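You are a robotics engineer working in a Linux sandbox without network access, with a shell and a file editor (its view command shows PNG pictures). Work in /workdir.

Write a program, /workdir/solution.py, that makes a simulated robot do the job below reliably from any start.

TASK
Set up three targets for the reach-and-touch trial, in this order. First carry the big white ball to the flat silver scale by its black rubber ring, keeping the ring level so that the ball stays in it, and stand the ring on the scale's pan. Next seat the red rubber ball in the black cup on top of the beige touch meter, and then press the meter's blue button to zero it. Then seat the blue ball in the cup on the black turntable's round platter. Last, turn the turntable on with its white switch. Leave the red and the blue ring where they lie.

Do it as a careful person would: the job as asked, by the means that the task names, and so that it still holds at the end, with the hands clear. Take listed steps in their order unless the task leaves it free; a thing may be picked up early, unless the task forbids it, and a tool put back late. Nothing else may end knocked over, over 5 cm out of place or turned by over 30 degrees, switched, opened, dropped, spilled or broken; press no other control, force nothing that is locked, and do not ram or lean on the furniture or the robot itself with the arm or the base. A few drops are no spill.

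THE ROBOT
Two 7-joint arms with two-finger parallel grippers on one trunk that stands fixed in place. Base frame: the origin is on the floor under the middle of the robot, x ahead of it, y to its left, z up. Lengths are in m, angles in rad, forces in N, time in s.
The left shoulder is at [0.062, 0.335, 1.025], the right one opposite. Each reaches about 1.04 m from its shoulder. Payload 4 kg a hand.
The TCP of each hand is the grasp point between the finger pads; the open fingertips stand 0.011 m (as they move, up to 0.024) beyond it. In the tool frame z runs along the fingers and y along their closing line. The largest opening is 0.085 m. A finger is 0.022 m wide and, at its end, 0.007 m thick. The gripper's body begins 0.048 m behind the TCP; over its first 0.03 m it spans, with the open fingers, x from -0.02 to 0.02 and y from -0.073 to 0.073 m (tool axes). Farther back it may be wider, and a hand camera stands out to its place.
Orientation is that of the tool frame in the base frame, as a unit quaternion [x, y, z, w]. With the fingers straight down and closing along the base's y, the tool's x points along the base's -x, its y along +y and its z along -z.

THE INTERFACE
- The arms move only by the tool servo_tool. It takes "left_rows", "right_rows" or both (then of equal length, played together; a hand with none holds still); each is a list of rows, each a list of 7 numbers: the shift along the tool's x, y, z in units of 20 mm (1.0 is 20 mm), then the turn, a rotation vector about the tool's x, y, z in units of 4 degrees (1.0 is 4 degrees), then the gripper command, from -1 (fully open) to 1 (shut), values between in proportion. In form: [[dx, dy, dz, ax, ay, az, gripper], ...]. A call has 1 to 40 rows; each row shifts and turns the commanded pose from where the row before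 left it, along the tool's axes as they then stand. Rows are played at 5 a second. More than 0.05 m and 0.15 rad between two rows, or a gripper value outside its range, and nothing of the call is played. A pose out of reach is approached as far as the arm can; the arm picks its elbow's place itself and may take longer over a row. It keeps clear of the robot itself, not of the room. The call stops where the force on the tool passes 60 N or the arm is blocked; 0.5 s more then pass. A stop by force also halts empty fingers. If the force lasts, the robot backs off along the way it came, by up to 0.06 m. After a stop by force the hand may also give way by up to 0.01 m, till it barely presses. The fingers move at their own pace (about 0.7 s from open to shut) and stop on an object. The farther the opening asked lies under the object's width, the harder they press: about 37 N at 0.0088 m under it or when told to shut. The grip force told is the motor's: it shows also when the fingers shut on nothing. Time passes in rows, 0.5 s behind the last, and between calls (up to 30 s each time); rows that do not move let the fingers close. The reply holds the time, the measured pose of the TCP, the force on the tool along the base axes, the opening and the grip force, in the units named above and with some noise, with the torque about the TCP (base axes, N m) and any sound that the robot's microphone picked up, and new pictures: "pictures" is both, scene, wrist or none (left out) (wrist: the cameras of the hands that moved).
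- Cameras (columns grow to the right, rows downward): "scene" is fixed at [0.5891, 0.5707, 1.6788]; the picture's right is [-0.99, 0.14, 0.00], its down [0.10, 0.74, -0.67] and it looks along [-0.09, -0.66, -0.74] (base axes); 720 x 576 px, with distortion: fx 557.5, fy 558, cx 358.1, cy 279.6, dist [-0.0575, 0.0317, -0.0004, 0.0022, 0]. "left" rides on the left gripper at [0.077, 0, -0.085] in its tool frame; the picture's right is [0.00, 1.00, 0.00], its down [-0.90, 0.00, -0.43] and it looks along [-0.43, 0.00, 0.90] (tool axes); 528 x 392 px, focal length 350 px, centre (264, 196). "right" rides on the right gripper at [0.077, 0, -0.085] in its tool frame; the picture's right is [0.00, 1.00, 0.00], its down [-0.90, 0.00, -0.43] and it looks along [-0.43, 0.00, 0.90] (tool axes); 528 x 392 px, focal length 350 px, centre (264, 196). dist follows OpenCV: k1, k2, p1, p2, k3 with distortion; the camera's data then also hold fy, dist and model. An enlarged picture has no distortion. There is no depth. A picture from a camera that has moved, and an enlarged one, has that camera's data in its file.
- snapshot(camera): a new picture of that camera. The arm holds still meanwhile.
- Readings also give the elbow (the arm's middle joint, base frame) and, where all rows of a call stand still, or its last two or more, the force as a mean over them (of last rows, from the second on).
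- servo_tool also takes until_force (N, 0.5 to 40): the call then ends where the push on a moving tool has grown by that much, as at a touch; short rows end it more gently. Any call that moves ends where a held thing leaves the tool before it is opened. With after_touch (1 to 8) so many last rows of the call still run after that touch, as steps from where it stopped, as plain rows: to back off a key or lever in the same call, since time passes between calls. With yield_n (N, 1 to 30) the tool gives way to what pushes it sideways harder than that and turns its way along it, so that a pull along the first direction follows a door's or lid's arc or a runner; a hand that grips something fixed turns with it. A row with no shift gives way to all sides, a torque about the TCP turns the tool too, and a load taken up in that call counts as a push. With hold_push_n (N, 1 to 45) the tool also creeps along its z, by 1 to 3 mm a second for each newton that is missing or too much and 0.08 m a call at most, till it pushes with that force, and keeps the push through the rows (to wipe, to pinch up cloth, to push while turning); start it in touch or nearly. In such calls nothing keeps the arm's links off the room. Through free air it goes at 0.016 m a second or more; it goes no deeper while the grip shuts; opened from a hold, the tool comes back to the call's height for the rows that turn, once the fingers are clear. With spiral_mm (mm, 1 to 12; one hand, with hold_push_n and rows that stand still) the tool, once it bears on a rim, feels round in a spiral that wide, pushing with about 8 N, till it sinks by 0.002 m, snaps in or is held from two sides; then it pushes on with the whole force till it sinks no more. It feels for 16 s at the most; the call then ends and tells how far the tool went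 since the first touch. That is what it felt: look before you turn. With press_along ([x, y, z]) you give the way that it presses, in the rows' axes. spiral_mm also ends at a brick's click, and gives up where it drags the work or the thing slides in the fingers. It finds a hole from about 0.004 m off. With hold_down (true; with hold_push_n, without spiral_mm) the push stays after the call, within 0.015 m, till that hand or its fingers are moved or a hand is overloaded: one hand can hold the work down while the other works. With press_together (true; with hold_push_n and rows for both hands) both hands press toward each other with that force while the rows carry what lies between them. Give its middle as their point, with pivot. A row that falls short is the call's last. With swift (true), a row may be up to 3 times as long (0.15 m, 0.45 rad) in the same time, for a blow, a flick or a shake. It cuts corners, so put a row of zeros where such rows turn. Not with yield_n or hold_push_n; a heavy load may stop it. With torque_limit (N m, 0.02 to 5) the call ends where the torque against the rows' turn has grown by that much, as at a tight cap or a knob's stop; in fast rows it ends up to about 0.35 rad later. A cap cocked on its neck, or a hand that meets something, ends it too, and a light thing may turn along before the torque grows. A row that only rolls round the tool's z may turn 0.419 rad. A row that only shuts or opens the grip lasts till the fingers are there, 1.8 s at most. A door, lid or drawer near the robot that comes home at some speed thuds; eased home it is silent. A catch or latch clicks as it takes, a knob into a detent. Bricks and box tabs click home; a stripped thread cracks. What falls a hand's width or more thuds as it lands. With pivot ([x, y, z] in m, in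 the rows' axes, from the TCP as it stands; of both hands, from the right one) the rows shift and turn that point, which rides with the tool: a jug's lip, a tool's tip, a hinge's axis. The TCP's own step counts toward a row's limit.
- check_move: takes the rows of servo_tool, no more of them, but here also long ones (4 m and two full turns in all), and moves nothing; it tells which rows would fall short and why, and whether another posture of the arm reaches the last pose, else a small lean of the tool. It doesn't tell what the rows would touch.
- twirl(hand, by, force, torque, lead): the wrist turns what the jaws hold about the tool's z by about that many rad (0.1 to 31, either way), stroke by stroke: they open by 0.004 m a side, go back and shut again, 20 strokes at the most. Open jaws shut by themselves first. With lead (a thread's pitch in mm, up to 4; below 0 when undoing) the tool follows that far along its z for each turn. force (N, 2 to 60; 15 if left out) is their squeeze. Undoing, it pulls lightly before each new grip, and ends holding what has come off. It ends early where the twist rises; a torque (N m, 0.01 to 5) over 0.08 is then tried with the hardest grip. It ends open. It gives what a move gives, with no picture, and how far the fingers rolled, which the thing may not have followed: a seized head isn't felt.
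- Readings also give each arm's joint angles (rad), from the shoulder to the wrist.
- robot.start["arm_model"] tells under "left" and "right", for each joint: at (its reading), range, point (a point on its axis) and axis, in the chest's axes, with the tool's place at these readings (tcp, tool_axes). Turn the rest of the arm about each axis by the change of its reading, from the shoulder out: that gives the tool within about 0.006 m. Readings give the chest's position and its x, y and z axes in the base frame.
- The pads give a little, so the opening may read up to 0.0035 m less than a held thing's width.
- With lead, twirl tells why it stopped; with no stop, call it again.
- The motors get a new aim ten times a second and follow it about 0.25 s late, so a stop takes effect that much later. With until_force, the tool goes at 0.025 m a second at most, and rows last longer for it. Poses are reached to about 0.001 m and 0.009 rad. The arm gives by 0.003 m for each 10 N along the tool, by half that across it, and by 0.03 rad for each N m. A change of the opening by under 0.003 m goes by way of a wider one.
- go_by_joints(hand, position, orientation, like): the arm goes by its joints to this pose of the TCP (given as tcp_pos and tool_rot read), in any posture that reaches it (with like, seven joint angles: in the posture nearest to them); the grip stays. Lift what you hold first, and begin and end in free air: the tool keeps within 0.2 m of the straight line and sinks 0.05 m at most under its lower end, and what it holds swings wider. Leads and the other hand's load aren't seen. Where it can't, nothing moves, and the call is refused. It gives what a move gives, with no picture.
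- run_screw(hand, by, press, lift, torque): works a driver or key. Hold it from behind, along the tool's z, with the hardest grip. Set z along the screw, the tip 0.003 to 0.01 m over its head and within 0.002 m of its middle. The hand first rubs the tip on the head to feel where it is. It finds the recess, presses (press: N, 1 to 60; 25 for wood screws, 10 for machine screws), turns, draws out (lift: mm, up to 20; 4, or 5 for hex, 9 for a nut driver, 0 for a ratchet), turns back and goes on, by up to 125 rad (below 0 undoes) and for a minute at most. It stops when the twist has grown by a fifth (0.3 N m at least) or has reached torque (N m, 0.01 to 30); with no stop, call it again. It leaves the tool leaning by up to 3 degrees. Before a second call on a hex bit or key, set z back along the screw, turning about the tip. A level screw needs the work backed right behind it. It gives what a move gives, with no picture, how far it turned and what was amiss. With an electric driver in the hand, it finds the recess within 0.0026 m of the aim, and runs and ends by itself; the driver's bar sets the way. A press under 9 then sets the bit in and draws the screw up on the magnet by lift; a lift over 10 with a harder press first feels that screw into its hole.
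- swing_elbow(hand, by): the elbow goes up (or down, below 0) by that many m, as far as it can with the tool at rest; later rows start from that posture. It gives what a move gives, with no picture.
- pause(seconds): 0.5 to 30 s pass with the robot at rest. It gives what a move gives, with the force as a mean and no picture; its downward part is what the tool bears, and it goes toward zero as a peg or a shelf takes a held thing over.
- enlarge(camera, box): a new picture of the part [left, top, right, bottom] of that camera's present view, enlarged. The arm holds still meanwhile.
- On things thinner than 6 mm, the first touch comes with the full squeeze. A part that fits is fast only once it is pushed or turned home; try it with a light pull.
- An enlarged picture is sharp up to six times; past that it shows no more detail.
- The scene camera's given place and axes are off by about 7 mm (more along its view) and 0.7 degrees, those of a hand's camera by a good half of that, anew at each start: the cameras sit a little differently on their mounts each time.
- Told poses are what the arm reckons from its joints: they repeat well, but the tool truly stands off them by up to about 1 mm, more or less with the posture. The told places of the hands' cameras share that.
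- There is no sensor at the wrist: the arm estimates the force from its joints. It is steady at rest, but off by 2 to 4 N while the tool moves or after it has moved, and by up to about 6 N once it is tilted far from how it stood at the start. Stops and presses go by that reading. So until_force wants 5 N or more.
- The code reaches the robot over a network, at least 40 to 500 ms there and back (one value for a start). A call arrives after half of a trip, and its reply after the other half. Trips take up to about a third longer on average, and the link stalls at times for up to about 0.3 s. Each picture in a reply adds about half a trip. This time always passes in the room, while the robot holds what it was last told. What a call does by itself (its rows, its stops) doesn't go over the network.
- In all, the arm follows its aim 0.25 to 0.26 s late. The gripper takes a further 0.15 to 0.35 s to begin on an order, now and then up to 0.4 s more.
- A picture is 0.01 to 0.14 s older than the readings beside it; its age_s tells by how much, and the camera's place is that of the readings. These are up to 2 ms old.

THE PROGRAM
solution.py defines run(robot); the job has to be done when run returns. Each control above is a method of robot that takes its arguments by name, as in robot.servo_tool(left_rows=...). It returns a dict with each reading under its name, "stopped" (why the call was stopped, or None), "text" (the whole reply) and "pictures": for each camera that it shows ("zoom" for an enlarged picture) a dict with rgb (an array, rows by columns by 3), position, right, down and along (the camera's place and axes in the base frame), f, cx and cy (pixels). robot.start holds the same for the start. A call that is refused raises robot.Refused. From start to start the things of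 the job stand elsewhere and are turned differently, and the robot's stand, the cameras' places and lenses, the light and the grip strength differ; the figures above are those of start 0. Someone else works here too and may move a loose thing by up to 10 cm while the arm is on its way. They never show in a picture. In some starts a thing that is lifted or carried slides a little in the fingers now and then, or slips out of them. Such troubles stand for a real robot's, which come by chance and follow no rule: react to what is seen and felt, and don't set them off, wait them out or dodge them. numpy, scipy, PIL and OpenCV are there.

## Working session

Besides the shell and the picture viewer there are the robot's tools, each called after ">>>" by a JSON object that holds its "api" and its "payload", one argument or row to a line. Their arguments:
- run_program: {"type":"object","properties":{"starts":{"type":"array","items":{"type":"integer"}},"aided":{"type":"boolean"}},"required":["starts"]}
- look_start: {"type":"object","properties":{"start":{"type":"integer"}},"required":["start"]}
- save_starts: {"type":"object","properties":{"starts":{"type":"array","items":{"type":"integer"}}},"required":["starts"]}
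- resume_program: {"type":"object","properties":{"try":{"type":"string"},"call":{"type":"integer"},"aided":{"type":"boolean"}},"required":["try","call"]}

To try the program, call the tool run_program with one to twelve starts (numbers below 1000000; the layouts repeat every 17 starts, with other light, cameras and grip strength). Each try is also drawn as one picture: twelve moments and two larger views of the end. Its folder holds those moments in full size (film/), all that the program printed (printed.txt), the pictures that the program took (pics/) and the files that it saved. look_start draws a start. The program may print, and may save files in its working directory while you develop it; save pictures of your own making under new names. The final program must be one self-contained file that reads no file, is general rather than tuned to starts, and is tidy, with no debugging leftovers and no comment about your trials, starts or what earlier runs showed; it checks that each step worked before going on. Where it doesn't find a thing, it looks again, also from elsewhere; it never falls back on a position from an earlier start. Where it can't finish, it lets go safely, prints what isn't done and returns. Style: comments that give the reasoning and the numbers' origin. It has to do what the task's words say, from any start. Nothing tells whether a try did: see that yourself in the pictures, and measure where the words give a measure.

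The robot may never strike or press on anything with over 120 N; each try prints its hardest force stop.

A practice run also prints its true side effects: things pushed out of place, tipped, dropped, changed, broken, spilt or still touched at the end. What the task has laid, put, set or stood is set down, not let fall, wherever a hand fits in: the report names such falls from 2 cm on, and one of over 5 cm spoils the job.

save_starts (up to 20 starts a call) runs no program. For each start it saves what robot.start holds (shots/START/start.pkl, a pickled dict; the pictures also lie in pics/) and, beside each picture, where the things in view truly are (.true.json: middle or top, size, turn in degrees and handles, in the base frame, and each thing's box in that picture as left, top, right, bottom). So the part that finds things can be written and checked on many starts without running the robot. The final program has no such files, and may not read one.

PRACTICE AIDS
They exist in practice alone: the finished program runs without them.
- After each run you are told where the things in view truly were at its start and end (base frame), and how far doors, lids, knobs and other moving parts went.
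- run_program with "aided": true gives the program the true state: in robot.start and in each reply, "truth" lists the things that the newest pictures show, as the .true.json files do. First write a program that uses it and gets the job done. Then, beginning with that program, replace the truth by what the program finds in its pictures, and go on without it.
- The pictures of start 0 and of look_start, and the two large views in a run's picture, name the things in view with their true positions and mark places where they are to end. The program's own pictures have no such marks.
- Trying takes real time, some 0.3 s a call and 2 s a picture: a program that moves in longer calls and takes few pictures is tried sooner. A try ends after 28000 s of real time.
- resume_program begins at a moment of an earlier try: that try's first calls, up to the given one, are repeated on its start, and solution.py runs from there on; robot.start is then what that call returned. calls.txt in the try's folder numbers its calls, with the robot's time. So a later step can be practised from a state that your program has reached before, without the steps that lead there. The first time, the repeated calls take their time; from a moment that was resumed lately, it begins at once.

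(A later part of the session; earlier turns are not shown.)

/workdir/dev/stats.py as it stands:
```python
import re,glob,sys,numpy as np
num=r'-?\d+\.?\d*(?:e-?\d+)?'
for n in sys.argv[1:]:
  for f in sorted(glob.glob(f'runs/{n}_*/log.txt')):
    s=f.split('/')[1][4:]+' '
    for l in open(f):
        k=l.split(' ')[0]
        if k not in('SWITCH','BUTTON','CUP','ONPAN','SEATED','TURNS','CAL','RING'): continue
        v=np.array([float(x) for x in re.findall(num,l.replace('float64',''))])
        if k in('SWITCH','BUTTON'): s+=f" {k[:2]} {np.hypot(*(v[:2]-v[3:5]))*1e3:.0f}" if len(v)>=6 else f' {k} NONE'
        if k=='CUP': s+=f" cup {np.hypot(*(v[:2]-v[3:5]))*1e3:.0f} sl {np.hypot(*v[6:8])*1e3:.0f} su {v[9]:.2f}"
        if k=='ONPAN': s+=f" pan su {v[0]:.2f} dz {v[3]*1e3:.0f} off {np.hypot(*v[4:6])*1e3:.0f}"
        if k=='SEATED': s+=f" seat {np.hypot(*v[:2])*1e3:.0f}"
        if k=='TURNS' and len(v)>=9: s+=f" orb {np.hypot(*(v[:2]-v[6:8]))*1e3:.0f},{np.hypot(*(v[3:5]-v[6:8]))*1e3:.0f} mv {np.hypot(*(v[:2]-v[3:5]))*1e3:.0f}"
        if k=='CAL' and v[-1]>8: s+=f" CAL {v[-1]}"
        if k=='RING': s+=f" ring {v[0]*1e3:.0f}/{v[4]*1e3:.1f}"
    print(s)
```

>>> {"api": "run_program", "payload": {
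  "starts": [135,136,137,138,139,140,141,142,143,144,145,146],
  "aided": true
}}

```text
start 135: the program ran to its end; ended at 254 s after 119 calls; force stops 0; side effects: none; picture: runs/033_start135/film.png
truly, at the start (base frame, m): rubber ball ring middle [0.71, -0.27, 0.857], turned -90.0 degrees; bench scale pan top [0.488, -0.083, 0.868], turned -90.0 degrees; red ball middle [0.52, -0.23, 0.88], turned -90.0 degrees; touch meter seat top [0.76, -0.02, 0.917], turned -90.0 degrees; zero button middle [0.629, -0.065, 0.909], slid to -0.0 (shut 0.0, open 0.004); blue ball middle [0.48, 0.23, 0.878], turned -90.0 degrees; turntable cup top [0.775, 0.195, 0.914], turned -90.0 degrees; turntable switch middle [0.622, 0.32, 0.905], turned to -25.0 degrees (shut -25.0, open 25.0); rubber ball ring middle [0.48, 0.23, 0.857], turned -90.0 degrees; speed dial middle [0.628, 0.17, 0.91], turned to -50.0 degrees (shut -50.0, open 50.0); touch meter switch middle [0.633, 0.028, 0.91], turned to 25.0 degrees (shut -25.0, open 25.0); bench scale middle [0.47, -0.083, 0.859], turned -90.0 degrees; bench scale tare button middle [0.384, -0.138, 0.869], slid to -0.0 (shut 0.0, open 0.002)
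truly, at the end (base frame, m): rubber ball ring middle [0.488, -0.084, 0.875], turned -81.0 degrees; bench scale pan top [0.488, -0.083, 0.868], turned -90.0 degrees; red ball middle [0.76, -0.021, 0.947], turned -107.0 degrees; touch meter seat top [0.76, -0.02, 0.917], turned -90.0 degrees; zero button middle [0.629, -0.065, 0.909], slid to -0.0 (shut 0.0, open 0.004); blue ball middle [0.808, 0.269, 0.941], turned 41.0 degrees; turntable cup top [0.81, 0.268, 0.914], turned 39.0 degrees; turntable switch middle [0.632, 0.32, 0.905], turned to 25.0 degrees (shut -25.0, open 25.0); touch probe middle [0.46, 0.426, 0.86], turned -90.0 degrees; roll timer switch middle [0.723, 0.505, 0.9], turned to -25.0 degrees (shut -25.0, open 25.0); reset button middle [0.73, 0.435, 0.899], slid to -0.0 (shut 0.0, open 0.004); wooden ball middle [0.652, 0.649, 0.879], turned -90.0 degrees; rubber ball ring middle [0.52, -0.23, 0.857], turned -90.0 degrees; rubber ball ring middle [0.48, 0.23, 0.857], turned -90.0 degrees; speed dial middle [0.628, 0.17, 0.91], turned to -50.0 degrees (shut -50.0, open 50.0); turntable platter middle [0.781, 0.245, 0.906], turned to 848.6 degrees (shut 0.0, open 360.0)
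truly, parts that move: zero button slides from 0 (shut) to 4 (open) mm: -0 at the start, -0 to 3.7 on the way, -0 at the end; turntable switch turns from -25 (shut) to 25 (open) degrees: -25 at the start, -25 to 25 on the way, 25 at the end; speed dial turns from -50 (shut) to 50 (open) degrees: -50 at the start, -50 to -50 on the way, -50 at the end; touch meter switch turns from -25 (shut) to 25 (open) degrees: 25 at the start, 25 to 25 on the way, 25 at the end; bench scale tare button slides from 0 (shut) to 2 (open) mm: -0 at the start, -0 to -0 on the way, -0 at the end; turntable platter turns from 0 (shut) to 360 (open) degrees: 0 at the start, 0 to 848.6 on the way, 848.6 at the end; touch meter cup slides from -1 (shut) to 6 (open) mm: 0 at the start, 0 to 2.1 on the way, 0.8 at the end; reset button slides from 0 (shut) to 4 (open) mm: -0 at the start, -0 to -0 on the way, -0 at the end

start 136: the program ran to its end; ended at 282 s after 117 calls; force stops 0; side effects: none; picture: runs/033_start136/film.png
truly, at the start (base frame, m): rubber ball ring middle [0.76, -0.32, 0.857], turned -90.0 degrees; bench scale pan top [0.538, -0.103, 0.868], turned -90.0 degrees; red ball middle [0.57, -0.28, 0.88], turned -90.0 degrees; touch meter seat top [0.81, -0.07, 0.917], turned -90.0 degrees; zero button middle [0.679, -0.115, 0.909], slid to -0.0 (shut 0.0, open 0.004); blue ball middle [0.53, 0.18, 0.878], turned -90.0 degrees; turntable cup top [0.825, 0.145, 0.914], turned -90.0 degrees; turntable switch middle [0.672, 0.27, 0.905], turned to -25.0 degrees (shut -25.0, open 25.0); rubber ball ring middle [0.53, 0.18, 0.857], turned -90.0 degrees; speed dial middle [0.678, 0.12, 0.91], turned to -50.0 degrees (shut -50.0, open 50.0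); bench scale middle [0.52, -0.103, 0.859], turned -90.0 degrees; bench scale tare button middle [0.434, -0.158, 0.869], slid to -0.0 (shut 0.0, open 0.002)
truly, at the end (base frame, m): rubber ball ring middle [0.537, -0.101, 0.875], turned -76.0 degrees; red ball middle [0.812, -0.069, 0.947], turned -76.0 degrees; touch meter seat top [0.81, -0.07, 0.917], turned -90.0 degrees; zero button middle [0.679, -0.115, 0.909], slid to -0.0 (shut 0.0, open 0.004); blue ball middle [0.819, 0.144, 0.941], turned -100.0 degrees; turntable cup top [0.814, 0.146, 0.914], turned -104.0 degrees; turntable switch middle [0.682, 0.27, 0.905], turned to 25.0 degrees (shut -25.0, open 25.0); touch probe middle [0.51, 0.406, 0.86], turned -90.0 degrees; rubber ball ring middle [0.57, -0.28, 0.857], turned -90.0 degrees; reset button middle [0.78, 0.385, 0.899], slid to -0.0 (shut 0.0, open 0.004); rubber ball ring middle [0.53, 0.18, 0.857], turned -90.0 degrees; white ball middle [0.537, -0.101, 0.92], turned -74.0 degrees; bench scale tare button middle [0.434, -0.158, 0.869], slid to -0.0 (shut 0.0, open 0.002); speed dial middle [0.678, 0.12, 0.91], turned to -50.0 degrees (shut -50.0, open 50.0)
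truly, parts that move: zero button slides from 0 (shut) to 4 (open) mm: -0 at the start, -0 to 4 on the way, -0 at the end; turntable switch turns from -25 (shut) to 25 (open) degrees: -25 at the start, -25 to 25 on the way, 25 at the end; speed dial turns from -50 (shut) to 50 (open) degrees: -50 at the start, -50 to -50 on the way, -50 at the end; bench scale tare button slides from 0 (shut) to 2 (open) mm: -0 at the start, -0 to -0 on the way, -0 at the end; touch meter switch turns from -25 (shut) to 25 (open) degrees: 25 at the start, 25 to 25 on the way, 25 at the end; turntable platter turns from 0 (shut) to 360 (open) degrees: 0 at the start, 0 to 796.8 on the way, 796.8 at the end; touch meter cup slides from -1 (shut) to 6 (open) mm: 0 at the start, 0 to 1.9 on the way, 0.8 at the end; reset button slides from 0 (shut) to 4 (open) mm: -0 at the start, -0 to -0 on the way, -0 at the end

start 137: the program ran to its end; ended at 242 s after 118 calls; force stops 0; side effects: none; picture: runs/033_start137/film.png
truly, at the start (base frame, m): rubber ball ring middle [0.71, -0.27, 0.857], turned -90.0 degrees; bench scale pan top [0.488, 0.068, 0.868], turned -90.0 degrees; red ball middle [0.52, -0.23, 0.88], turned -90.0 degrees; touch meter seat top [0.76, -0.02, 0.917], turned -90.0 degrees; zero button middle [0.629, -0.065, 0.909], slid to -0.0 (shut 0.0, open 0.004); blue ball middle [0.48, 0.23, 0.878], turned -90.0 degrees; turntable cup top [0.775, 0.195, 0.914], turned -90.0 degrees; turntable switch middle [0.622, 0.32, 0.905], turned to -25.0 degrees (shut -25.0, open 25.0); bench scale tare button middle [0.384, 0.013, 0.869], slid to -0.0 (shut 0.0, open 0.002); bench scale middle [0.47, 0.068, 0.859], turned -90.0 degrees; rubber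 ball ring middle [0.48, 0.23, 0.857], turned -90.0 degrees; speed dial middle [0.628, 0.17, 0.91], turned to -50.0 degrees (shut -50.0, open 50.0); rubber ball ring middle [0.52, -0.23, 0.857], turned -90.0 degrees; touch meter switch middle [0.633, 0.028, 0.91], turned to 25.0 degrees (shut -25.0, open 25.0)
truly, at the end (base frame, m): rubber ball ring middle [0.492, 0.07, 0.875], turned -65.0 degrees; red ball middle [0.759, -0.02, 0.947], turned -78.0 degrees; touch meter seat top [0.76, -0.02, 0.917], turned -90.0 degrees; zero button middle [0.629, -0.065, 0.909], slid to -0.0 (shut 0.0, open 0.004); blue ball middle [0.814, 0.218, 0.941], turned -31.0 degrees; turntable cup top [0.813, 0.215, 0.914], turned -33.0 degrees; turntable switch middle [0.632, 0.32, 0.905], turned to 25.0 degrees (shut -25.0, open 25.0); roll timer switch middle [0.723, 0.505, 0.9], turned to -25.0 degrees (shut -25.0, open 25.0); reset button middle [0.73, 0.435, 0.899], slid to -0.0 (shut 0.0, open 0.004); touch probe middle [0.46, 0.577, 0.86], turned -90.0 degrees; rubber ball ring middle [0.52, -0.23, 0.857], turned -90.0 degrees; rubber ball ring middle [0.48, 0.23, 0.857], turned -90.0 degrees; speed dial middle [0.628, 0.17, 0.91], turned to -50.0 degrees (shut -50.0, open 50.0); turntable platter middle [0.781, 0.236, 0.906], turned to 776.7 degrees (shut 0.0, open 360.0); ball tray middle [0.69, 0.725, 0.863], turned -90.0 degrees; white ball middle [0.492, 0.07, 0.92], turned -70.0 degrees
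truly, parts that move: zero button slides from 0 (shut) to 4 (open) mm: -0 at the start, -0 to 3.6 on the way, -0 at the end; turntable switch turns from -25 (shut) to 25 (open) degrees: -25 at the start, -25 to 25 on the way, 25 at the end; bench scale tare button slides from 0 (shut) to 2 (open) mm: -0 at the start, -0 to -0 on the way, -0 at the end; speed dial turns from -50 (shut) to 50 (open) degrees: -50 at the start, -50 to -50 on the way, -50 at the end; touch meter switch turns from -25 (shut) to 25 (open) degrees: 25 at the start, 25 to 25 on the way, 25 at the end; turntable platter turns from 0 (shut) to 360 (open) degrees: 0 at the start, 0 to 776.7 on the way, 776.7 at the end; touch meter cup slides from -1 (shut) to 6 (open) mm: 0 at the start, 0 to 1.5 on the way, 0.8 at the end; roll timer switch turns from -25 (shut) to 25 (open) degrees: -25 at the start, -25 to -25 on the way, -25 at the end

start 138: the program ran to its end; ended at 375 s after 188 calls; force stops 0; side effects: none; picture: runs/033_start138/film.png
truly, at the start (base frame, m): rubber ball ring middle [0.66, -0.37, 0.857], turned -90.0 degrees; bench scale pan top [0.438, -0.075, 0.868], turned -90.0 degrees; red ball middle [0.47, -0.33, 0.88], turned -90.0 degrees; touch meter seat top [0.71, -0.12, 0.917], turned -90.0 degrees; zero button middle [0.579, -0.165, 0.909], slid to -0.0 (shut 0.0, open 0.004); blue ball middle [0.43, 0.13, 0.878], turned -90.0 degrees; turntable cup top [0.725, 0.095, 0.914], turned -90.0 degrees; turntable switch middle [0.572, 0.22, 0.905], turned to -25.0 degrees (shut -25.0, open 25.0); rubber ball ring middle [0.43, 0.13, 0.857], turned -90.0 degrees; bench scale tare button middle [0.334, -0.13, 0.869], slid to -0.0 (shut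 0.0, open 0.002); speed dial middle [0.578, 0.07, 0.91], turned to -50.0 degrees (shut -50.0, open 50.0); bench scale middle [0.42, -0.075, 0.859], turned -90.0 degrees; rubber ball ring middle [0.47, -0.33, 0.857], turned -90.0 degrees; touch meter switch middle [0.583, -0.072, 0.91], turned to 25.0 degrees (shut -25.0, open 25.0)
truly, at the end (base frame, m): rubber ball ring middle [0.437, -0.073, 0.875], turned -43.0 degrees; red ball middle [0.711, -0.121, 0.947], turned -43.0 degrees; touch meter seat top [0.71, -0.12, 0.917], turned -90.0 degrees; zero button middle [0.579, -0.165, 0.909], slid to -0.0 (shut 0.0, open 0.004); blue ball middle [0.767, 0.124, 0.941], turned 3.0 degrees; turntable cup top [0.767, 0.124, 0.914], turned -20.0 degrees; turntable switch middle [0.582, 0.22, 0.905], turned to 25.0 degrees (shut -25.0, open 25.0); roll timer switch middle [0.673, 0.405, 0.9], turned to -25.0 degrees (shut -25.0, open 25.0); touch probe middle [0.41, 0.434, 0.86], turned -90.0 degrees; rubber ball ring middle [0.47, -0.33, 0.857], turned -90.0 degrees; touch meter cup middle [0.71, -0.12, 0.919], slid to 0.0008 (shut -0.001, open 0.006); turntable platter middle [0.732, 0.137, 0.906], turned to 790.0 degrees (shut 0.0, open 360.0); touch meter switch middle [0.583, -0.072, 0.91], turned to 25.0 degrees (shut -25.0, open 25.0)
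truly, parts that move: zero button slides from 0 (shut) to 4 (open) mm: -0 at the start, -0 to 3.6 on the way, -0 at the end; turntable switch turns from -25 (shut) to 25 (open) degrees: -25 at the start, -25 to 25 on the way, 25 at the end; bench scale tare button slides from 0 (shut) to 2 (open) mm: -0 at the start, -0 to -0 on the way, -0 at the end; speed dial turns from -50 (shut) to 50 (open) degrees: -50 at the start, -50 to -50 on the way, -50 at the end; touch meter switch turns from -25 (shut) to 25 (open) degrees: 25 at the start, 25 to 25 on the way, 25 at the end; turntable platter turns from 0 (shut) to 360 (open) degrees: 0 at the start, 0 to 790 on the way, 790 at the end; touch meter cup slides from -1 (shut) to 6 (open) mm: 0 at the start, 0 to 2.3 on the way, 0.8 at the end; reset button slides from 0 (shut) to 4 (open) mm: -0 at the start, -0 to -0 on the way, -0 at the end
Trying to stand the white ball's ring on the scale: the right hand was stopped: stopped in row 7 (right hand): the held thing left the tool; the commanded pose is now the measured one

start 139: the program ran to its end; ended at 273 s after 119 calls; force stops 0; side effects: none; picture: runs/033_start139/film.png
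truly, at the start (base frame, m): rubber ball ring middle [0.66, -0.27, 0.857], turned -90.0 degrees; bench scale pan top [0.438, 0.014, 0.868], turned -90.0 degrees; red ball middle [0.47, -0.23, 0.88], turned -90.0 degrees; touch meter seat top [0.71, -0.02, 0.917], turned -90.0 degrees; zero button middle [0.579, -0.065, 0.909], slid to -0.0 (shut 0.0, open 0.004); blue ball middle [0.43, 0.23, 0.878], turned -90.0 degrees; turntable cup top [0.725, 0.195, 0.914], turned -90.0 degrees; turntable switch middle [0.572, 0.32, 0.905], turned to -25.0 degrees (shut -25.0, open 25.0); bench scale tare button middle [0.334, -0.041, 0.869], slid to -0.0 (shut 0.0, open 0.002); rubber ball ring middle [0.43, 0.23, 0.857], turned -90.0 degrees; rubber ball ring middle [0.47, -0.23, 0.857], turned -90.0 degrees; bench scale middle [0.42, 0.014, 0.859], turned -90.0 degrees; speed dial middle [0.578, 0.17, 0.91], turned to -50.0 degrees (shut -50.0, open 50.0); touch meter switch middle [0.583, 0.028, 0.91], turned to 25.0 degrees (shut -25.0, open 25.0); white ball middle [0.66, -0.27, 0.902], turned -90.0 degrees
truly, at the end (base frame, m): rubber ball ring middle [0.438, 0.013, 0.875], turned -55.0 degrees; red ball middle [0.71, -0.021, 0.947], turned -79.0 degrees; touch meter seat top [0.71, -0.02, 0.917], turned -90.0 degrees; zero button middle [0.579, -0.065, 0.909], slid to -0.0 (shut 0.0, open 0.004); blue ball middle [0.719, 0.284, 0.941], turned 164.0 degrees; turntable cup top [0.717, 0.284, 0.914], turned 101.0 degrees; turntable switch middle [0.582, 0.32, 0.905], turned to 25.0 degrees (shut -25.0, open 25.0); reset button middle [0.68, 0.435, 0.899], slid to -0.0 (shut 0.0, open 0.004); roll timer switch middle [0.673, 0.505, 0.9], turned to -25.0 degrees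 (shut -25.0, open 25.0); touch probe middle [0.41, 0.523, 0.86], turned -90.0 degrees; turntable platter middle [0.724, 0.247, 0.906], turned to 910.9 degrees (shut 0.0, open 360.0); speed dial middle [0.578, 0.17, 0.91], turned to -50.0 degrees (shut -50.0, open 50.0); rubber ball ring middle [0.47, -0.23, 0.857], turned -90.0 degrees; rubber ball ring middle [0.43, 0.23, 0.857], turned -90.0 degrees
truly, parts that move: zero button slides from 0 (shut) to 4 (open) mm: -0 at the start, -0 to 3.6 on the way, -0 at the end; turntable switch turns from -25 (shut) to 25 (open) degrees: -25 at the start, -25 to 25 on the way, 25 at the end; bench scale tare button slides from 0 (shut) to 2 (open) mm: -0 at the start, -0 to -0 on the way, -0 at the end; speed dial turns from -50 (shut) to 50 (open) degrees: -50 at the start, -50 to -50 on the way, -50 at the end; touch meter switch turns from -25 (shut) to 25 (open) degrees: 25 at the start, 25 to 25 on the way, 25 at the end; turntable platter turns from 0 (shut) to 360 (open) degrees: 0 at the start, 0 to 910.9 on the way, 910.9 at the end; touch meter cup slides from -1 (shut) to 6 (open) mm: 0 at the start, 0 to 2 on the way, 0.8 at the end; reset button slides from 0 (shut) to 4 (open) mm: -0 at the start, -0 to -0 on the way, -0 at the end

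start 140: the program ran to its end; ended at 254 s after 123 calls; force stops 0; side effects: none; picture: runs/033_start140/film.png
truly, at the start (base frame, m): rubber ball ring middle [0.71, -0.32, 0.857], turned -90.0 degrees; bench scale pan top [0.488, -0.14, 0.868], turned -90.0 degrees; red ball middle [0.52, -0.28, 0.88], turned -90.0 degrees; touch meter seat top [0.76, -0.07, 0.917], turned -90.0 degrees; zero button middle [0.629, -0.115, 0.909], slid to -0.0 (shut 0.0, open 0.004); blue ball middle [0.48, 0.18, 0.878], turned -90.0 degrees; turntable cup top [0.775, 0.145, 0.914], turned -90.0 degrees; turntable switch middle [0.622, 0.27, 0.905], turned to -25.0 degrees (shut -25.0, open 25.0); bench scale tare button middle [0.384, -0.195, 0.869], slid to -0.0 (shut 0.0, open 0.002); bench scale middle [0.47, -0.14, 0.859], turned -90.0 degrees; rubber ball ring middle [0.52, -0.28, 0.857], turned -90.0 degrees; rubber ball ring middle [0.48, 0.18, 0.857], turned -90.0 degrees; touch meter switch middle [0.633, -0.022, 0.91], turned to 25.0 degrees (shut -25.0, open 25.0); speed dial middle [0.628, 0.12, 0.91], turned to -50.0 degrees (shut -50.0, open 50.0); white ball middle [0.71, -0.32, 0.902], turned -90.0 degrees; touch meter cup middle [0.76, -0.07, 0.92], slid to 0.0 (shut -0.001, open 0.006)
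truly, at the end (base frame, m): rubber ball ring middle [0.491, -0.138, 0.875], turned -80.0 degrees; bench scale pan top [0.488, -0.14, 0.868], turned -90.0 degrees; red ball middle [0.76, -0.069, 0.947], turned -120.0 degrees; touch meter seat top [0.76, -0.07, 0.917], turned -90.0 degrees; zero button middle [0.629, -0.115, 0.909], slid to -0.0 (shut 0.0, open 0.004); blue ball middle [0.777, 0.234, 0.941], turned 91.0 degrees; turntable cup top [0.778, 0.235, 0.914], turned 86.0 degrees; turntable switch middle [0.632, 0.27, 0.905], turned to 25.0 degrees (shut -25.0, open 25.0); roll timer switch middle [0.723, 0.455, 0.9], turned to -25.0 degrees (shut -25.0, open 25.0); touch probe middle [0.46, 0.369, 0.86], turned -90.0 degrees; reset button middle [0.73, 0.385, 0.899], slid to -0.0 (shut 0.0, open 0.004); rubber ball ring middle [0.52, -0.28, 0.857], turned -90.0 degrees; white ball middle [0.491, -0.138, 0.92], turned -78.0 degrees; rubber ball ring middle [0.48, 0.18, 0.857], turned -90.0 degrees; speed dial middle [0.628, 0.12, 0.91], turned to -50.0 degrees (shut -50.0, open 50.0); bench scale tare button middle [0.384, -0.195, 0.869], slid to -0.0 (shut 0.0, open 0.002)
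truly, parts that move: zero button slides from 0 (shut) to 4 (open) mm: -0 at the start, -0 to 4 on the way, -0 at the end; turntable switch turns from -25 (shut) to 25 (open) degrees: -25 at the start, -25 to 25 on the way, 25 at the end; bench scale tare button slides from 0 (shut) to 2 (open) mm: -0 at the start, -0 to -0 on the way, -0 at the end; touch meter switch turns from -25 (shut) to 25 (open) degrees: 25 at the start, 25 to 25 on the way, 25 at the end; speed dial turns from -50 (shut) to 50 (open) degrees: -50 at the start, -50 to -50 on the way, -50 at the end; touch meter cup slides from -1 (shut) to 6 (open) mm: 0 at the start, 0 to 2.4 on the way, 0.8 at the end; turntable platter turns from 0 (shut) to 360 (open) degrees: 0 at the start, 0 to 665 on the way, 665 at the end; reset button slides from 0 (shut) to 4 (open) mm: -0 at the start, -0 to -0 on the way, -0 at the end

start 141: the program ran to its end; ended at 262 s after 119 calls; force stops 0; side effects: none; picture: runs/033_start141/film.png
truly, at the start (base frame, m): rubber ball ring middle [0.66, -0.27, 0.857], turned -90.0 degrees; bench scale pan top [0.438, 0.086, 0.868], turned -90.0 degrees; red ball middle [0.47, -0.23, 0.88], turned -90.0 degrees; touch meter seat top [0.71, -0.02, 0.917], turned -90.0 degrees; zero button middle [0.579, -0.065, 0.909], slid to -0.0 (shut 0.0, open 0.004); blue ball middle [0.43, 0.23, 0.878], turned -90.0 degrees; turntable cup top [0.725, 0.195, 0.914], turned -90.0 degrees; turntable switch middle [0.572, 0.32, 0.905], turned to -25.0 degrees (shut -25.0, open 25.0); bench scale tare button middle [0.334, 0.031, 0.869], slid to -0.0 (shut 0.0, open 0.002); bench scale middle [0.42, 0.086, 0.859], turned -90.0 degrees; rubber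 ball ring middle [0.43, 0.23, 0.857], turned -90.0 degrees; speed dial middle [0.578, 0.17, 0.91], turned to -50.0 degrees (shut -50.0, open 50.0); touch meter switch middle [0.583, 0.028, 0.91], turned to 25.0 degrees (shut -25.0, open 25.0); rubber ball ring middle [0.47, -0.23, 0.857], turned -90.0 degrees; white ball middle [0.66, -0.27, 0.902], turned -90.0 degrees
truly, at the end (base frame, m): rubber ball ring middle [0.44, 0.085, 0.875], turned -55.0 degrees; red ball middle [0.711, -0.02, 0.947], turned -94.0 degrees; zero button middle [0.579, -0.065, 0.909], slid to -0.0 (shut 0.0, open 0.004); blue ball middle [0.748, 0.277, 0.941], turned 122.0 degrees; turntable cup top [0.749, 0.278, 0.914], turned 58.0 degrees; turntable switch middle [0.582, 0.32, 0.905], turned to 25.0 degrees (shut -25.0, open 25.0); reset button middle [0.68, 0.435, 0.899], slid to -0.0 (shut 0.0, open 0.004); roll timer switch middle [0.673, 0.505, 0.9], turned to -25.0 degrees (shut -25.0, open 25.0); wooden ball middle [0.602, 0.649, 0.879], turned -90.0 degrees; turntable platter middle [0.729, 0.246, 0.906], turned to 867.7 degrees (shut 0.0, open 360.0); speed dial middle [0.578, 0.17, 0.91], turned to -50.0 degrees (shut -50.0, open 50.0); touch probe middle [0.41, 0.595, 0.86], turned -90.0 degrees; rubber ball ring middle [0.47, -0.23, 0.857], turned -90.0 degrees; ball tray middle [0.64, 0.725, 0.863], turned -90.0 degrees; white ball middle [0.44, 0.085, 0.92], turned -55.0 degrees
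truly, parts that move: zero button slides from 0 (shut) to 4 (open) mm: -0 at the start, -0 to 4 on the way, -0 at the end; turntable switch turns from -25 (shut) to 25 (open) degrees: -25 at the start, -25 to 25 on the way, 25 at the end; bench scale tare button slides from 0 (shut) to 2 (open) mm: -0 at the start, -0 to -0 on the way, -0 at the end; speed dial turns from -50 (shut) to 50 (open) degrees: -50 at the start, -50 to -50 on the way, -50 at the end; touch meter switch turns from -25 (shut) to 25 (open) degrees: 25 at the start, 25 to 25 on the way, 25 at the end; turntable platter turns from 0 (shut) to 360 (open) degrees: 0 at the start, 0 to 867.7 on the way, 867.7 at the end; touch meter cup slides from -1 (shut) to 6 (open) mm: 0 at the start, 0 to 2 on the way, 0.8 at the end; reset button slides from 0 (shut) to 4 (open) mm: -0 at the start, -0 to -0 on the way, -0 at the end

start 142: the program ran to its end; ended at 234 s after 116 calls; force stops 0; side effects: none; picture: runs/033_start142/film.png
truly, at the start (base frame, m): rubber ball ring middle [0.76, -0.27, 0.857], turned -90.0 degrees; bench scale pan top [0.538, 0.022, 0.868], turned -90.0 degrees; red ball middle [0.57, -0.23, 0.88], turned -90.0 degrees; touch meter seat top [0.81, -0.02, 0.917], turned -90.0 degrees; zero button middle [0.679, -0.065, 0.909], slid to -0.0 (shut 0.0, open 0.004); blue ball middle [0.53, 0.23, 0.878], turned -90.0 degrees; turntable cup top [0.825, 0.195, 0.914], turned -90.0 degrees; turntable switch middle [0.672, 0.32, 0.905], turned to -25.0 degrees (shut -25.0, open 25.0); rubber ball ring middle [0.53, 0.23, 0.857], turned -90.0 degrees; bench scale tare button middle [0.434, -0.033, 0.869], slid to -0.0 (shut 0.0, open 0.002);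 bench scale middle [0.52, 0.022, 0.859], turned -90.0 degrees
truly, at the end (base frame, m): rubber ball ring middle [0.541, 0.019, 0.875], turned -76.0 degrees; red ball middle [0.812, -0.02, 0.947], turned -78.0 degrees; touch meter seat top [0.81, -0.02, 0.917], turned -90.0 degrees; zero button middle [0.679, -0.065, 0.909], slid to -0.0 (shut 0.0, open 0.004); blue ball middle [0.867, 0.227, 0.941], turned -11.0 degrees; turntable cup top [0.869, 0.23, 0.914], turned -13.0 degrees; turntable switch middle [0.682, 0.32, 0.905], turned to 25.0 degrees (shut -25.0, open 25.0); touch probe middle [0.51, 0.531, 0.86], turned -90.0 degrees; roll timer switch middle [0.773, 0.505, 0.9], turned to -25.0 degrees (shut -25.0, open 25.0); reset button middle [0.78, 0.435, 0.899], slid to -0.0 (shut 0.0, open 0.004); rubber ball ring middle [0.53, 0.23, 0.857], turned -90.0 degrees; rubber ball ring middle [0.57, -0.23, 0.857], turned -90.0 degrees; speed dial middle [0.678, 0.17, 0.91], turned to -50.0 degrees (shut -50.0, open 50.0); turntable platter middle [0.833, 0.238, 0.906], turned to 796.8 degrees (shut 0.0, open 360.0)
truly, parts that move: zero button slides from 0 (shut) to 4 (open) mm: -0 at the start, -0 to 4 on the way, -0 at the end; turntable switch turns from -25 (shut) to 25 (open) degrees: -25 at the start, -25 to 25 on the way, 25 at the end; bench scale tare button slides from 0 (shut) to 2 (open) mm: -0 at the start, -0 to -0 on the way, -0 at the end; speed dial turns from -50 (shut) to 50 (open) degrees: -50 at the start, -50 to -50 on the way, -50 at the end; touch meter switch turns from -25 (shut) to 25 (open) degrees: 25 at the start, 25 to 25 on the way, 25 at the end; turntable platter turns from 0 (shut) to 360 (open) degrees: 0 at the start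, 0 to 796.8 on the way, 796.8 at the end; touch meter cup slides from -1 (shut) to 6 (open) mm: 0 at the start, 0 to 2.4 on the way, 0.8 at the end; reset button slides from 0 (shut) to 4 (open) mm: -0 at the start, -0 to -0 on the way, -0 at the end

start 143: the program ran to its end; ended at 240 s after 120 calls; force stops 0; side effects: none; picture: runs/033_start143/film.png
truly, at the start (base frame, m): rubber ball ring middle [0.71, -0.32, 0.857], turned -90.0 degrees; bench scale pan top [0.488, -0.131, 0.868], turned -90.0 degrees; red ball middle [0.52, -0.28, 0.88], turned -90.0 degrees; touch meter seat top [0.76, -0.07, 0.917], turned -90.0 degrees; zero button middle [0.629, -0.115, 0.909], slid to -0.0 (shut 0.0, open 0.004); blue ball middle [0.48, 0.18, 0.878], turned -90.0 degrees; turntable cup top [0.775, 0.145, 0.914], turned -90.0 degrees; turntable switch middle [0.622, 0.27, 0.905], turned to -25.0 degrees (shut -25.0, open 25.0); rubber ball ring middle [0.48, 0.18, 0.857], turned -90.0 degrees; speed dial middle [0.628, 0.12, 0.91], turned to -50.0 degrees (shut -50.0, open 50.0)
truly, at the end (base frame, m): rubber ball ring middle [0.49, -0.13, 0.875], turned -80.0 degrees; red ball middle [0.761, -0.07, 0.947], turned -106.0 degrees; touch meter seat top [0.76, -0.07, 0.917], turned -90.0 degrees; zero button middle [0.629, -0.115, 0.909], slid to -0.0 (shut 0.0, open 0.004); blue ball middle [0.802, 0.153, 0.941], turned -55.0 degrees; turntable cup top [0.798, 0.151, 0.914], turned -59.0 degrees; turntable switch middle [0.632, 0.27, 0.905], turned to 25.0 degrees (shut -25.0, open 25.0); touch probe middle [0.46, 0.378, 0.86], turned -90.0 degrees; roll timer switch middle [0.723, 0.455, 0.9], turned to -25.0 degrees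 (shut -25.0, open 25.0); reset button middle [0.73, 0.385, 0.899], slid to -0.0 (shut 0.0, open 0.004); rubber ball ring middle [0.52, -0.28, 0.857], turned -90.0 degrees; white ball middle [0.49, -0.13, 0.92], turned -78.0 degrees; rubber ball ring middle [0.48, 0.18, 0.857], turned -90.0 degrees; speed dial middle [0.628, 0.12, 0.91], turned to -50.0 degrees (shut -50.0, open 50.0); bench scale tare button middle [0.384, -0.186, 0.869], slid to -0.0 (shut 0.0, open 0.002); turntable platter middle [0.779, 0.183, 0.906], turned to 750.9 degrees (shut 0.0, open 360.0)
truly, parts that move: zero button slides from 0 (shut) to 4 (open) mm: -0 at the start, -0 to 4 on the way, -0 at the end; turntable switch turns from -25 (shut) to 25 (open) degrees: -25 at the start, -25 to 25 on the way, 25 at the end; speed dial turns from -50 (shut) to 50 (open) degrees: -50 at the start, -50 to -50 on the way, -50 at the end; turntable platter turns from 0 (shut) to 360 (open) degrees: 0 at the start, 0 to 750.9 on the way, 750.9 at the end; touch meter switch turns from -25 (shut) to 25 (open) degrees: 25 at the start, 25 to 25 on the way, 25 at the end; touch meter cup slides from -1 (shut) to 6 (open) mm: 0 at the start, 0 to 2 on the way, 0.8 at the end; reset button slides from 0 (shut) to 4 (open) mm: -0 at the start, -0 to -0 on the way, -0 at the end; roll timer switch turns from -25 (shut) to 25 (open) degrees: -25 at the start, -25 to -25 on the way, -25 at the end

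start 144: the program ran to its end; ended at 264 s after 121 calls; force stops 0; side effects: none; picture: runs/033_start144/film.png
truly, at the start (base frame, m): rubber ball ring middle [0.71, -0.32, 0.857], turned -90.0 degrees; bench scale pan top [0.488, 0.008, 0.868], turned -90.0 degrees; red ball middle [0.52, -0.28, 0.88], turned -90.0 degrees; touch meter seat top [0.76, -0.07, 0.917], turned -90.0 degrees; zero button middle [0.629, -0.115, 0.909], slid to -0.0 (shut 0.0, open 0.004); blue ball middle [0.48, 0.18, 0.878], turned -90.0 degrees; turntable cup top [0.775, 0.145, 0.914], turned -90.0 degrees; turntable switch middle [0.622, 0.27, 0.905], turned to -25.0 degrees (shut -25.0, open 25.0); bench scale tare button middle [0.384, -0.047, 0.869], slid to -0.0 (shut 0.0, open 0.002); rubber ball ring middle [0.52, -0.28, 0.857], turned -90.0 degrees; bench scale middle [0.47, 0.008, 0.859], turned -90.0 degrees; rubber ball ring middle [0.48, 0.18, 0.857], turned -90.0 degrees; touch meter switch middle [0.633, -0.022, 0.91], turned to 25.0 degrees (shut -25.0, open 25.0); speed dial middle [0.628, 0.12, 0.91], turned to -50.0 degrees (shut -50.0, open 50.0); white ball middle [0.71, -0.32, 0.902], turned -90.0 degrees; touch meter cup middle [0.76, -0.07, 0.92], slid to 0.0 (shut -0.001, open 0.006)
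truly, at the end (base frame, m): rubber ball ring middle [0.489, 0.008, 0.875], turned -66.0 degrees; red ball middle [0.759, -0.07, 0.947], turned -76.0 degrees; touch meter seat top [0.76, -0.07, 0.917], turned -90.0 degrees; zero button middle [0.629, -0.115, 0.909], slid to -0.0 (shut 0.0, open 0.004); blue ball middle [0.798, 0.228, 0.941], turned 65.0 degrees; turntable cup top [0.798, 0.228, 0.914], turned 59.0 degrees; turntable switch middle [0.632, 0.27, 0.905], turned to 25.0 degrees (shut -25.0, open 25.0); roll timer switch middle [0.723, 0.455, 0.9], turned to -25.0 degrees (shut -25.0, open 25.0); reset button middle [0.73, 0.385, 0.899], slid to -0.0 (shut 0.0, open 0.004); touch probe middle [0.46, 0.517, 0.86], turned -90.0 degrees; rubber ball ring middle [0.52, -0.28, 0.857], turned -90.0 degrees; rubber ball ring middle [0.48, 0.18, 0.857], turned -90.0 degrees; speed dial middle [0.628, 0.12, 0.91], turned to -50.0 degrees (shut -50.0, open 50.0); turntable platter middle [0.779, 0.196, 0.906], turned to 868.8 degrees (shut 0.0, open 360.0)
truly, parts that move: zero button slides from 0 (shut) to 4 (open) mm: -0 at the start, -0 to 4 on the way, -0 at the end; turntable switch turns from -25 (shut) to 25 (open) degrees: -25 at the start, -25 to 25 on the way, 25 at the end; bench scale tare button slides from 0 (shut) to 2 (open) mm: -0 at the start, -0 to -0 on the way, -0 at the end; touch meter switch turns from -25 (shut) to 25 (open) degrees: 25 at the start, 25 to 25 on the way, 25 at the end; speed dial turns from -50 (shut) to 50 (open) degrees: -50 at the start, -50 to -50 on the way, -50 at the end; touch meter cup slides from -1 (shut) to 6 (open) mm: 0 at the start, 0 to 1.9 on the way, 0.8 at the end; turntable platter turns from 0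 (shut) to 360 (open) degrees: 0 at the start, 0 to 868.8 on the way, 868.8 at the end; reset button slides from 0 (shut) to 4 (open) mm: -0 at the start, -0 to -0 on the way, -0 at the end

start 145: the program ran to its end; ended at 326 s after 140 calls; force stops 0; side effects: none; picture: runs/033_start145/film.png
truly, at the start (base frame, m): rubber ball ring middle [0.66, -0.27, 0.857], turned -90.0 degrees; bench scale pan top [0.438, 0.056, 0.868], turned -90.0 degrees; red ball middle [0.47, -0.23, 0.88], turned -90.0 degrees; touch meter seat top [0.71, -0.02, 0.917], turned -90.0 degrees; zero button middle [0.579, -0.065, 0.909], slid to -0.0 (shut 0.0, open 0.004); blue ball middle [0.43, 0.23, 0.878], turned -90.0 degrees; turntable cup top [0.725, 0.195, 0.914], turned -90.0 degrees; turntable switch middle [0.572, 0.32, 0.905], turned to -25.0 degrees (shut -25.0, open 25.0); rubber ball ring middle [0.43, 0.23, 0.857], turned -90.0 degrees; bench scale middle [0.42, 0.056, 0.859], turned -90.0 degrees; bench scale tare button middle [0.334, 0.001, 0.869], slid to -0.0 (shut 0.0, open 0.002); speed dial middle [0.578, 0.17, 0.91], turned to -50.0 degrees (shut -50.0, open 50.0); touch meter switch middle [0.583, 0.028, 0.91], turned to 25.0 degrees (shut -25.0, open 25.0); rubber ball ring middle [0.47, -0.23, 0.857], turned -90.0 degrees
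truly, at the end (base frame, m): rubber ball ring middle [0.443, 0.055, 0.875], turned -55.0 degrees; red ball middle [0.711, -0.021, 0.947], turned -93.0 degrees; touch meter seat top [0.71, -0.02, 0.917], turned -90.0 degrees; zero button middle [0.579, -0.065, 0.909], slid to -0.0 (shut 0.0, open 0.004); blue ball middle [0.734, 0.286, 0.941], turned 137.0 degrees; turntable cup top [0.738, 0.283, 0.914], turned 73.0 degrees; turntable switch middle [0.582, 0.32, 0.905], turned to 25.0 degrees (shut -25.0, open 25.0); reset button middle [0.68, 0.435, 0.899], slid to -0.0 (shut 0.0, open 0.004); touch probe middle [0.41, 0.565, 0.86], turned -90.0 degrees; turntable platter middle [0.727, 0.247, 0.906], turned to 882.9 degrees (shut 0.0, open 360.0); speed dial middle [0.578, 0.17, 0.91], turned to -50.0 degrees (shut -50.0, open 50.0); rubber ball ring middle [0.47, -0.23, 0.857], turned -90.0 degrees; rubber ball ring middle [0.43, 0.23, 0.857], turned -90.0 degrees
truly, parts that move: zero button slides from 0 (shut) to 4 (open) mm: -0 at the start, -0 to 4 on the way, -0 at the end; turntable switch turns from -25 (shut) to 25 (open) degrees: -25 at the start, -25 to 25 on the way, 25 at the end; bench scale tare button slides from 0 (shut) to 2 (open) mm: -0 at the start, -0 to -0 on the way, -0 at the end; speed dial turns from -50 (shut) to 50 (open) degrees: -50 at the start, -50 to -50 on the way, -50 at the end; touch meter switch turns from -25 (shut) to 25 (open) degrees: 25 at the start, 25 to 25 on the way, 25 at the end; turntable platter turns from 0 (shut) to 360 (open) degrees: 0 at the start, 0 to 882.9 on the way, 882.9 at the end; touch meter cup slides from -1 (shut) to 6 (open) mm: 0 at the start, 0 to 1.7 on the way, 0.8 at the end; reset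 button slides from 0 (shut) to 4 (open) mm: -0 at the start, -0 to -0 on the way, -0 at the end

start 146: the program ran to its end; ended at 263 s after 118 calls; force stops 0; side effects: none; picture: runs/033_start146/film.png
truly, at the start (base frame, m): rubber ball ring middle [0.76, -0.32, 0.857], turned -90.0 degrees; bench scale pan top [0.538, -0.095, 0.868], turned -90.0 degrees; red ball middle [0.57, -0.28, 0.88], turned -90.0 degrees; touch meter seat top [0.81, -0.07, 0.917], turned -90.0 degrees; zero button middle [0.679, -0.115, 0.909], slid to -0.0 (shut 0.0, open 0.004); blue ball middle [0.53, 0.18, 0.878], turned -90.0 degrees; turntable cup top [0.825, 0.145, 0.914], turned -90.0 degrees; turntable switch middle [0.672, 0.27, 0.905], turned to -25.0 degrees (shut -25.0, open 25.0); rubber ball ring middle [0.53, 0.18, 0.857], turned -90.0 degrees
truly, at the end (base frame, m): rubber ball ring middle [0.54, -0.094, 0.875], turned -75.0 degrees; red ball middle [0.812, -0.069, 0.947], turned -77.0 degrees; touch meter seat top [0.81, -0.07, 0.917], turned -90.0 degrees; zero button middle [0.679, -0.115, 0.909], slid to -0.0 (shut 0.0, open 0.004); blue ball middle [0.794, 0.222, 0.941], turned 138.0 degrees; turntable cup top [0.794, 0.223, 0.914], turned 133.0 degrees; turntable switch middle [0.682, 0.27, 0.905], turned to 25.0 degrees (shut -25.0, open 25.0); touch probe middle [0.51, 0.414, 0.86], turned -90.0 degrees; roll timer switch middle [0.773, 0.455, 0.9], turned to -25.0 degrees (shut -25.0, open 25.0); rubber ball ring middle [0.57, -0.28, 0.857], turned -90.0 degrees; reset button middle [0.78, 0.385, 0.899], slid to -0.0 (shut 0.0, open 0.004); rubber ball ring middle [0.53, 0.18, 0.857], turned -90.0 degrees; white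 ball middle [0.54, -0.094, 0.92], turned -76.0 degrees; bench scale tare button middle [0.434, -0.15, 0.869], slid to -0.0 (shut 0.0, open 0.002); speed dial middle [0.678, 0.12, 0.91], turned to -50.0 degrees (shut -50.0, open 50.0); turntable platter middle [0.82, 0.195, 0.906], turned to 943.4 degrees (shut 0.0, open 360.0)
truly, parts that move: zero button slides from 0 (shut) to 4 (open) mm: -0 at the start, -0 to 4 on the way, -0 at the end; turntable switch turns from -25 (shut) to 25 (open) degrees: -25 at the start, -25 to 25 on the way, 25 at the end; speed dial turns from -50 (shut) to 50 (open) degrees: -50 at the start, -50 to -50 on the way, -50 at the end; touch meter switch turns from -25 (shut) to 25 (open) degrees: 25 at the start, 25 to 25 on the way, 25 at the end; turntable platter turns from 0 (shut) to 360 (open) degrees: 0 at the start, 0 to 943.4 on the way, 943.4 at the end; touch meter cup slides from -1 (shut) to 6 (open) mm: 0 at the start, 0 to 1.4 on the way, 0.8 at the end; reset button slides from 0 (shut) to 4 (open) mm: -0 at the start, -0 to -0 on the way, -0 at the end; bench scale tare button slides from 0 (shut) to 2 (open) mm: -0 at the start, -0 to -0 on the way, -0 at the end
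```

```bash
cd /workdir; n=$(ls runs | tail -1 | cut -c1-3); python dev/stats.py $n; grep -l REFUSED runs/${n}_*/log.txt; grep -H "^Trying\|^Not done" runs/${n}_*/log.txt | cut -c1-220
```

```text
start135  ring 6/75.7 pan su 0.93 dz 4 off 3 cup 1 sl 2 su 0.87 seat 1 BU 2 cup 4 sl 6 su 0.84 seat 1 SW 5 orb 42,49 mv 70
start136  ring 6/74.4 pan su 0.89 dz 8 off 8 cup 1 sl 1 su 0.92 seat 1 BU 1 cup 1 sl 1 su 0.82 seat 4 SW 3 orb 53,45 mv 91
start137  ring 6/74.7 pan su 0.96 dz 4 off 4 cup 2 sl 0 su 0.85 seat 2 BU 1 cup 1 sl 1 su 0.79 seat 2 SW 2 orb 44,47 mv 59
start138  ring 6/74.8 ring 6/76.0 pan su 0.94 dz -0 off 2 cup 2 sl 1 su 0.78 seat 0 BU 3 cup 1 sl 1 su 0.80 seat 0 SW 3 orb 45,45 mv 63
start139  ring 6/75.5 pan su 0.97 dz -5 off 2 cup 2 sl 0 su 0.84 seat 1 BU 3 cup 1 sl 1 su 0.82 seat 1 SW 2 orb 45,45 mv 72
start140  ring 6/74.0 pan su 0.88 dz 2 off 3 cup 4 sl 0 su 0.88 seat 1 BU 2 cup 1 sl 2 su 0.81 seat 1 SW 3 orb 45,46 mv 61
start141  ring 6/74.5 pan su 0.96 dz -3 off 1 cup 5 sl 0 su 0.83 seat 0 BU 4 cup 2 sl 2 su 0.81 seat 0 SW 0 orb 43,45 mv 67
start142  ring 6/74.3 pan su 0.97 dz -7 off 6 cup 4 sl 0 su 0.89 seat 1 BU 5 cup 2 sl 1 su 0.79 seat 3 SW 1 orb 44,43 mv 55
start143  ring 6/74.5 pan su 0.93 dz 8 off 6 cup 3 sl 1 su 0.85 seat 1 BU 2 cup 2 sl 2 su 0.88 seat 2 SW 4 orb 45,47 mv 64
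start144  ring 6/74.0 pan su 0.97 dz -1 off 1 cup 1 sl 1 su 0.92 seat 1 BU 0 cup 0 sl 0 su 0.88 seat 1 SW 2 orb 45,46 mv 69
start145  ring 6/74.8 pan su 0.78 dz 11 off 5 cup 4 sl 1 su 0.88 seat 1 BU 3 cup 3 sl 1 su 0.80 seat 4 SW 2 orb 48,53 mv 86
start146  ring 6/74.9 pan su 0.58 dz -2 off 1 cup 4 sl 0 su 0.86 seat 1 BU 1 cup 2 sl 2 su 0.74 seat 1 SW 2 orb 45,47 mv 75
runs/033_start138/log.txt:Trying to stand the white ball's ring on the scale: the right hand was stopped: stopped in row 7 (right hand): the held thing left the tool; the commanded pose is now the measured one
```

```bash
cd /workdir; sed 's/ q\[.*//' runs/033_start138/log.txt | sed -n '/^RING 0/,/^Done: stand/p' | grep -vE "^ +[0-9]+ (go_by|snapshot|servo)" | cut -c1-130 | head -50; echo ======; sed 's/ q\[.*//' runs/033_start145/log.txt | sed -n '1,/^Done: find/p' | grep -vE "^ +[0-9]+ (snapshot)" | cut -c1-90 | head -50
```

```text
RING 0.006 [-0.0003  0.0001 -0.0002] 0.0748 14.9
CARRY z 0.9447070107468124
      truth white ball [ 0.662 -0.368  0.905] -> [ 0.662 -0.368  0.983]
     > stopped in row 7 (right hand): the held thing left the tool; the commanded pose is now the measured one
      truth white ball [ 0.662 -0.368  0.983] -> [ 0.658 -0.263  0.9  ]
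Trying to stand the white ball's ring on the scale: the right hand was stopped: stopped in row 7 (right hand): the held thing left
RINGS [ 0.6589 -0.2639  0.9007] [array([ 0.5788, -0.3277,  0.857 ])]
ROOM 0 [ 0.5776 -0.3602  0.8788] 0.6509167851531307 1
WALL 0.0161 38.7
CARRY z 0.9892564870936503
     > stopped in row 16 (right hand): the force on the tool changed by as much as was asked; the commanded pose now lies on the r
DOWN True [ 0.0003 -0.0009  0.0002]
RINGS [ 0.6589 -0.2639  0.9007] []
RINGS [ 0.6589 -0.2639  0.9007] [array([ 0.6544, -0.3701,  0.857 ]), array([ 0.6741, -0.3115,  0.857 ])]
ROOM 0.0 [ 0.6481 -0.2651  0.934 ] 6.67444497771385 1
PICK white [ 0.6589 -0.2635  0.9   ] [-0.0004  0.0001  0.0358] 0.0852 33.3
CARRY z 0.9651600614021353
      truth white ball [ 0.659 -0.263  0.9  ] -> [ 0.659 -0.263  0.931]
      truth white ball [ 0.659 -0.263  0.931] -> [ 0.655 -0.369  0.93 ]
      truth white ball [ 0.655 -0.369  0.93 ] -> [ 0.654 -0.37   0.905]
      truth white ball [ 0.654 -0.37   0.905] -> [ 0.654 -0.37   0.902]
CAL [ 0.6539 -0.37    0.9022] [ 0.0033 -0.0027  0.0072  0.0025  0.0019  0.    ] 1.8
SCALE 0.83 [ 0.4196 -0.0741  0.868 ] 0
ROOM 0.009722222222222222 [ 0.4376 -0.094   0.8847] 90.0 1
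ROOM 0.0 [ 0.6425 -0.3862  0.8667] 54.99999999999999 1
CAL [ 0.6537 -0.3703  0.902 ] [ 0.0036 -0.0028  0.0076  0.0025  0.0024 -0.0006] 1.9
CAL [ 0.6541 -0.3706  0.902 ] [ 0.003  -0.0038  0.0075  0.      0.0051 -0.0021] 2.5
     > stopped in row 11 (right hand): the force on the tool changed by as much as was asked; the commanded pose now lies on the r
LEVEL -7.010746812309912e-06
CAL [ 0.6541 -0.3707  0.9019] [ 0.003  -0.0041  0.0073 -0.0011  0.0052 -0.0021] 2.7
      truth white ball [ 0.654 -0.37   0.902] -> [ 0.656 -0.368  0.904]
RING 0.006 [-0.     -0.0002  0.    ] 0.076 22.5
CARRY z 0.9447070107468124
      truth white ball [ 0.656 -0.368  0.904] -> [ 0.655 -0.367  0.982]
      truth white ball [ 0.655 -0.367  0.982] -> [ 0.438 -0.07   0.982]
SCALE 0.78 [ 0.4216 -0.0762  0.868 ] -2
      truth white ball [ 0.437 -0.07   0.982] -> [ 0.437 -0.071  0.942]
SCALE 0.79 [ 0.4216 -0.0762  0.868 ] 0
      truth white ball [ 0.437 -0.071  0.942] -> [ 0.437 -0.071  0.936]
     > stopped in row 17 (right hand): the force on the tool changed by as much as was asked; the commanded pose now lies on the r
      truth white ball [ 0.437 -0.071  0.936] -> [ 0.437 -0.071  0.922]
DOWN True [-0.0003 -0.0006  0.0001]
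SCALE 0.83 [ 0.4216 -0.0762  0.868 ] 0
ONPAN 0.9444444444444444 [-0.0002 -0.0009 -0.0001] [-0.0021  0.0012  0.0519]
Done: stand the white ball's ring on the scale
======
  1 go_by l t10.0 p[0.647, 0.1501, 1.22] w0.0853 g0.0 F[1.7, 1.4, -2.5]
  3 go_by r t17.5 p[0.6167, -0.1595, 1.2205] w0.0853 g0.0 F[0.4, -0.6, -0.3]
SCALE 0.47 [ 0.4104 -0.1533  0.868 ] -90
  5 go_by r t23.6 p[0.3765, -0.0495, 1.2197] w0.0853 g0.0 F[1.5, 0.4, 0.1]
SCALE 0.86 [0.4164 0.0549 0.868 ] 0
  7 go_by r t30.6 p[0.4348, -0.2367, 1.0898] w0.0853 g0.1 F[0.1, 2.2, -1.2]
  8 servo r t31.8 p[0.4343, -0.2354, 1.0502] w0.0853 g0.1 F[0.2, 1.0, 0.1]
  10 servo r t35.1 p[0.4382, -0.2086, 0.9904] w0.0853 g0.1 F[-0.3, -0.2, -0.3]
CAL [ 0.4675 -0.2291  0.88  ] [ 0.0012 -0.0015  0.      0.0013  0.0006 -0.    ] 0.2
  12 go_by l t39.6 p[0.4181, 0.2407, 1.0906] w0.0853 g0.1 F[1.3, 0.6, -2.4]
  13 servo l t40.9 p[0.4182, 0.2397, 1.0477] w0.0853 g0.0 F[0.6, 0.6, -2.2]
  15 servo l t43.9 p[0.4023, 0.2149, 0.9873] w0.0853 g0.1 F[1.6, 1.7, -1.8]
CAL [0.4299 0.2312 0.878 ] [ 0.0017 -0.0009 -0.      0.0004  0.0014 -0.0001] 0.2
Done: find the things
```

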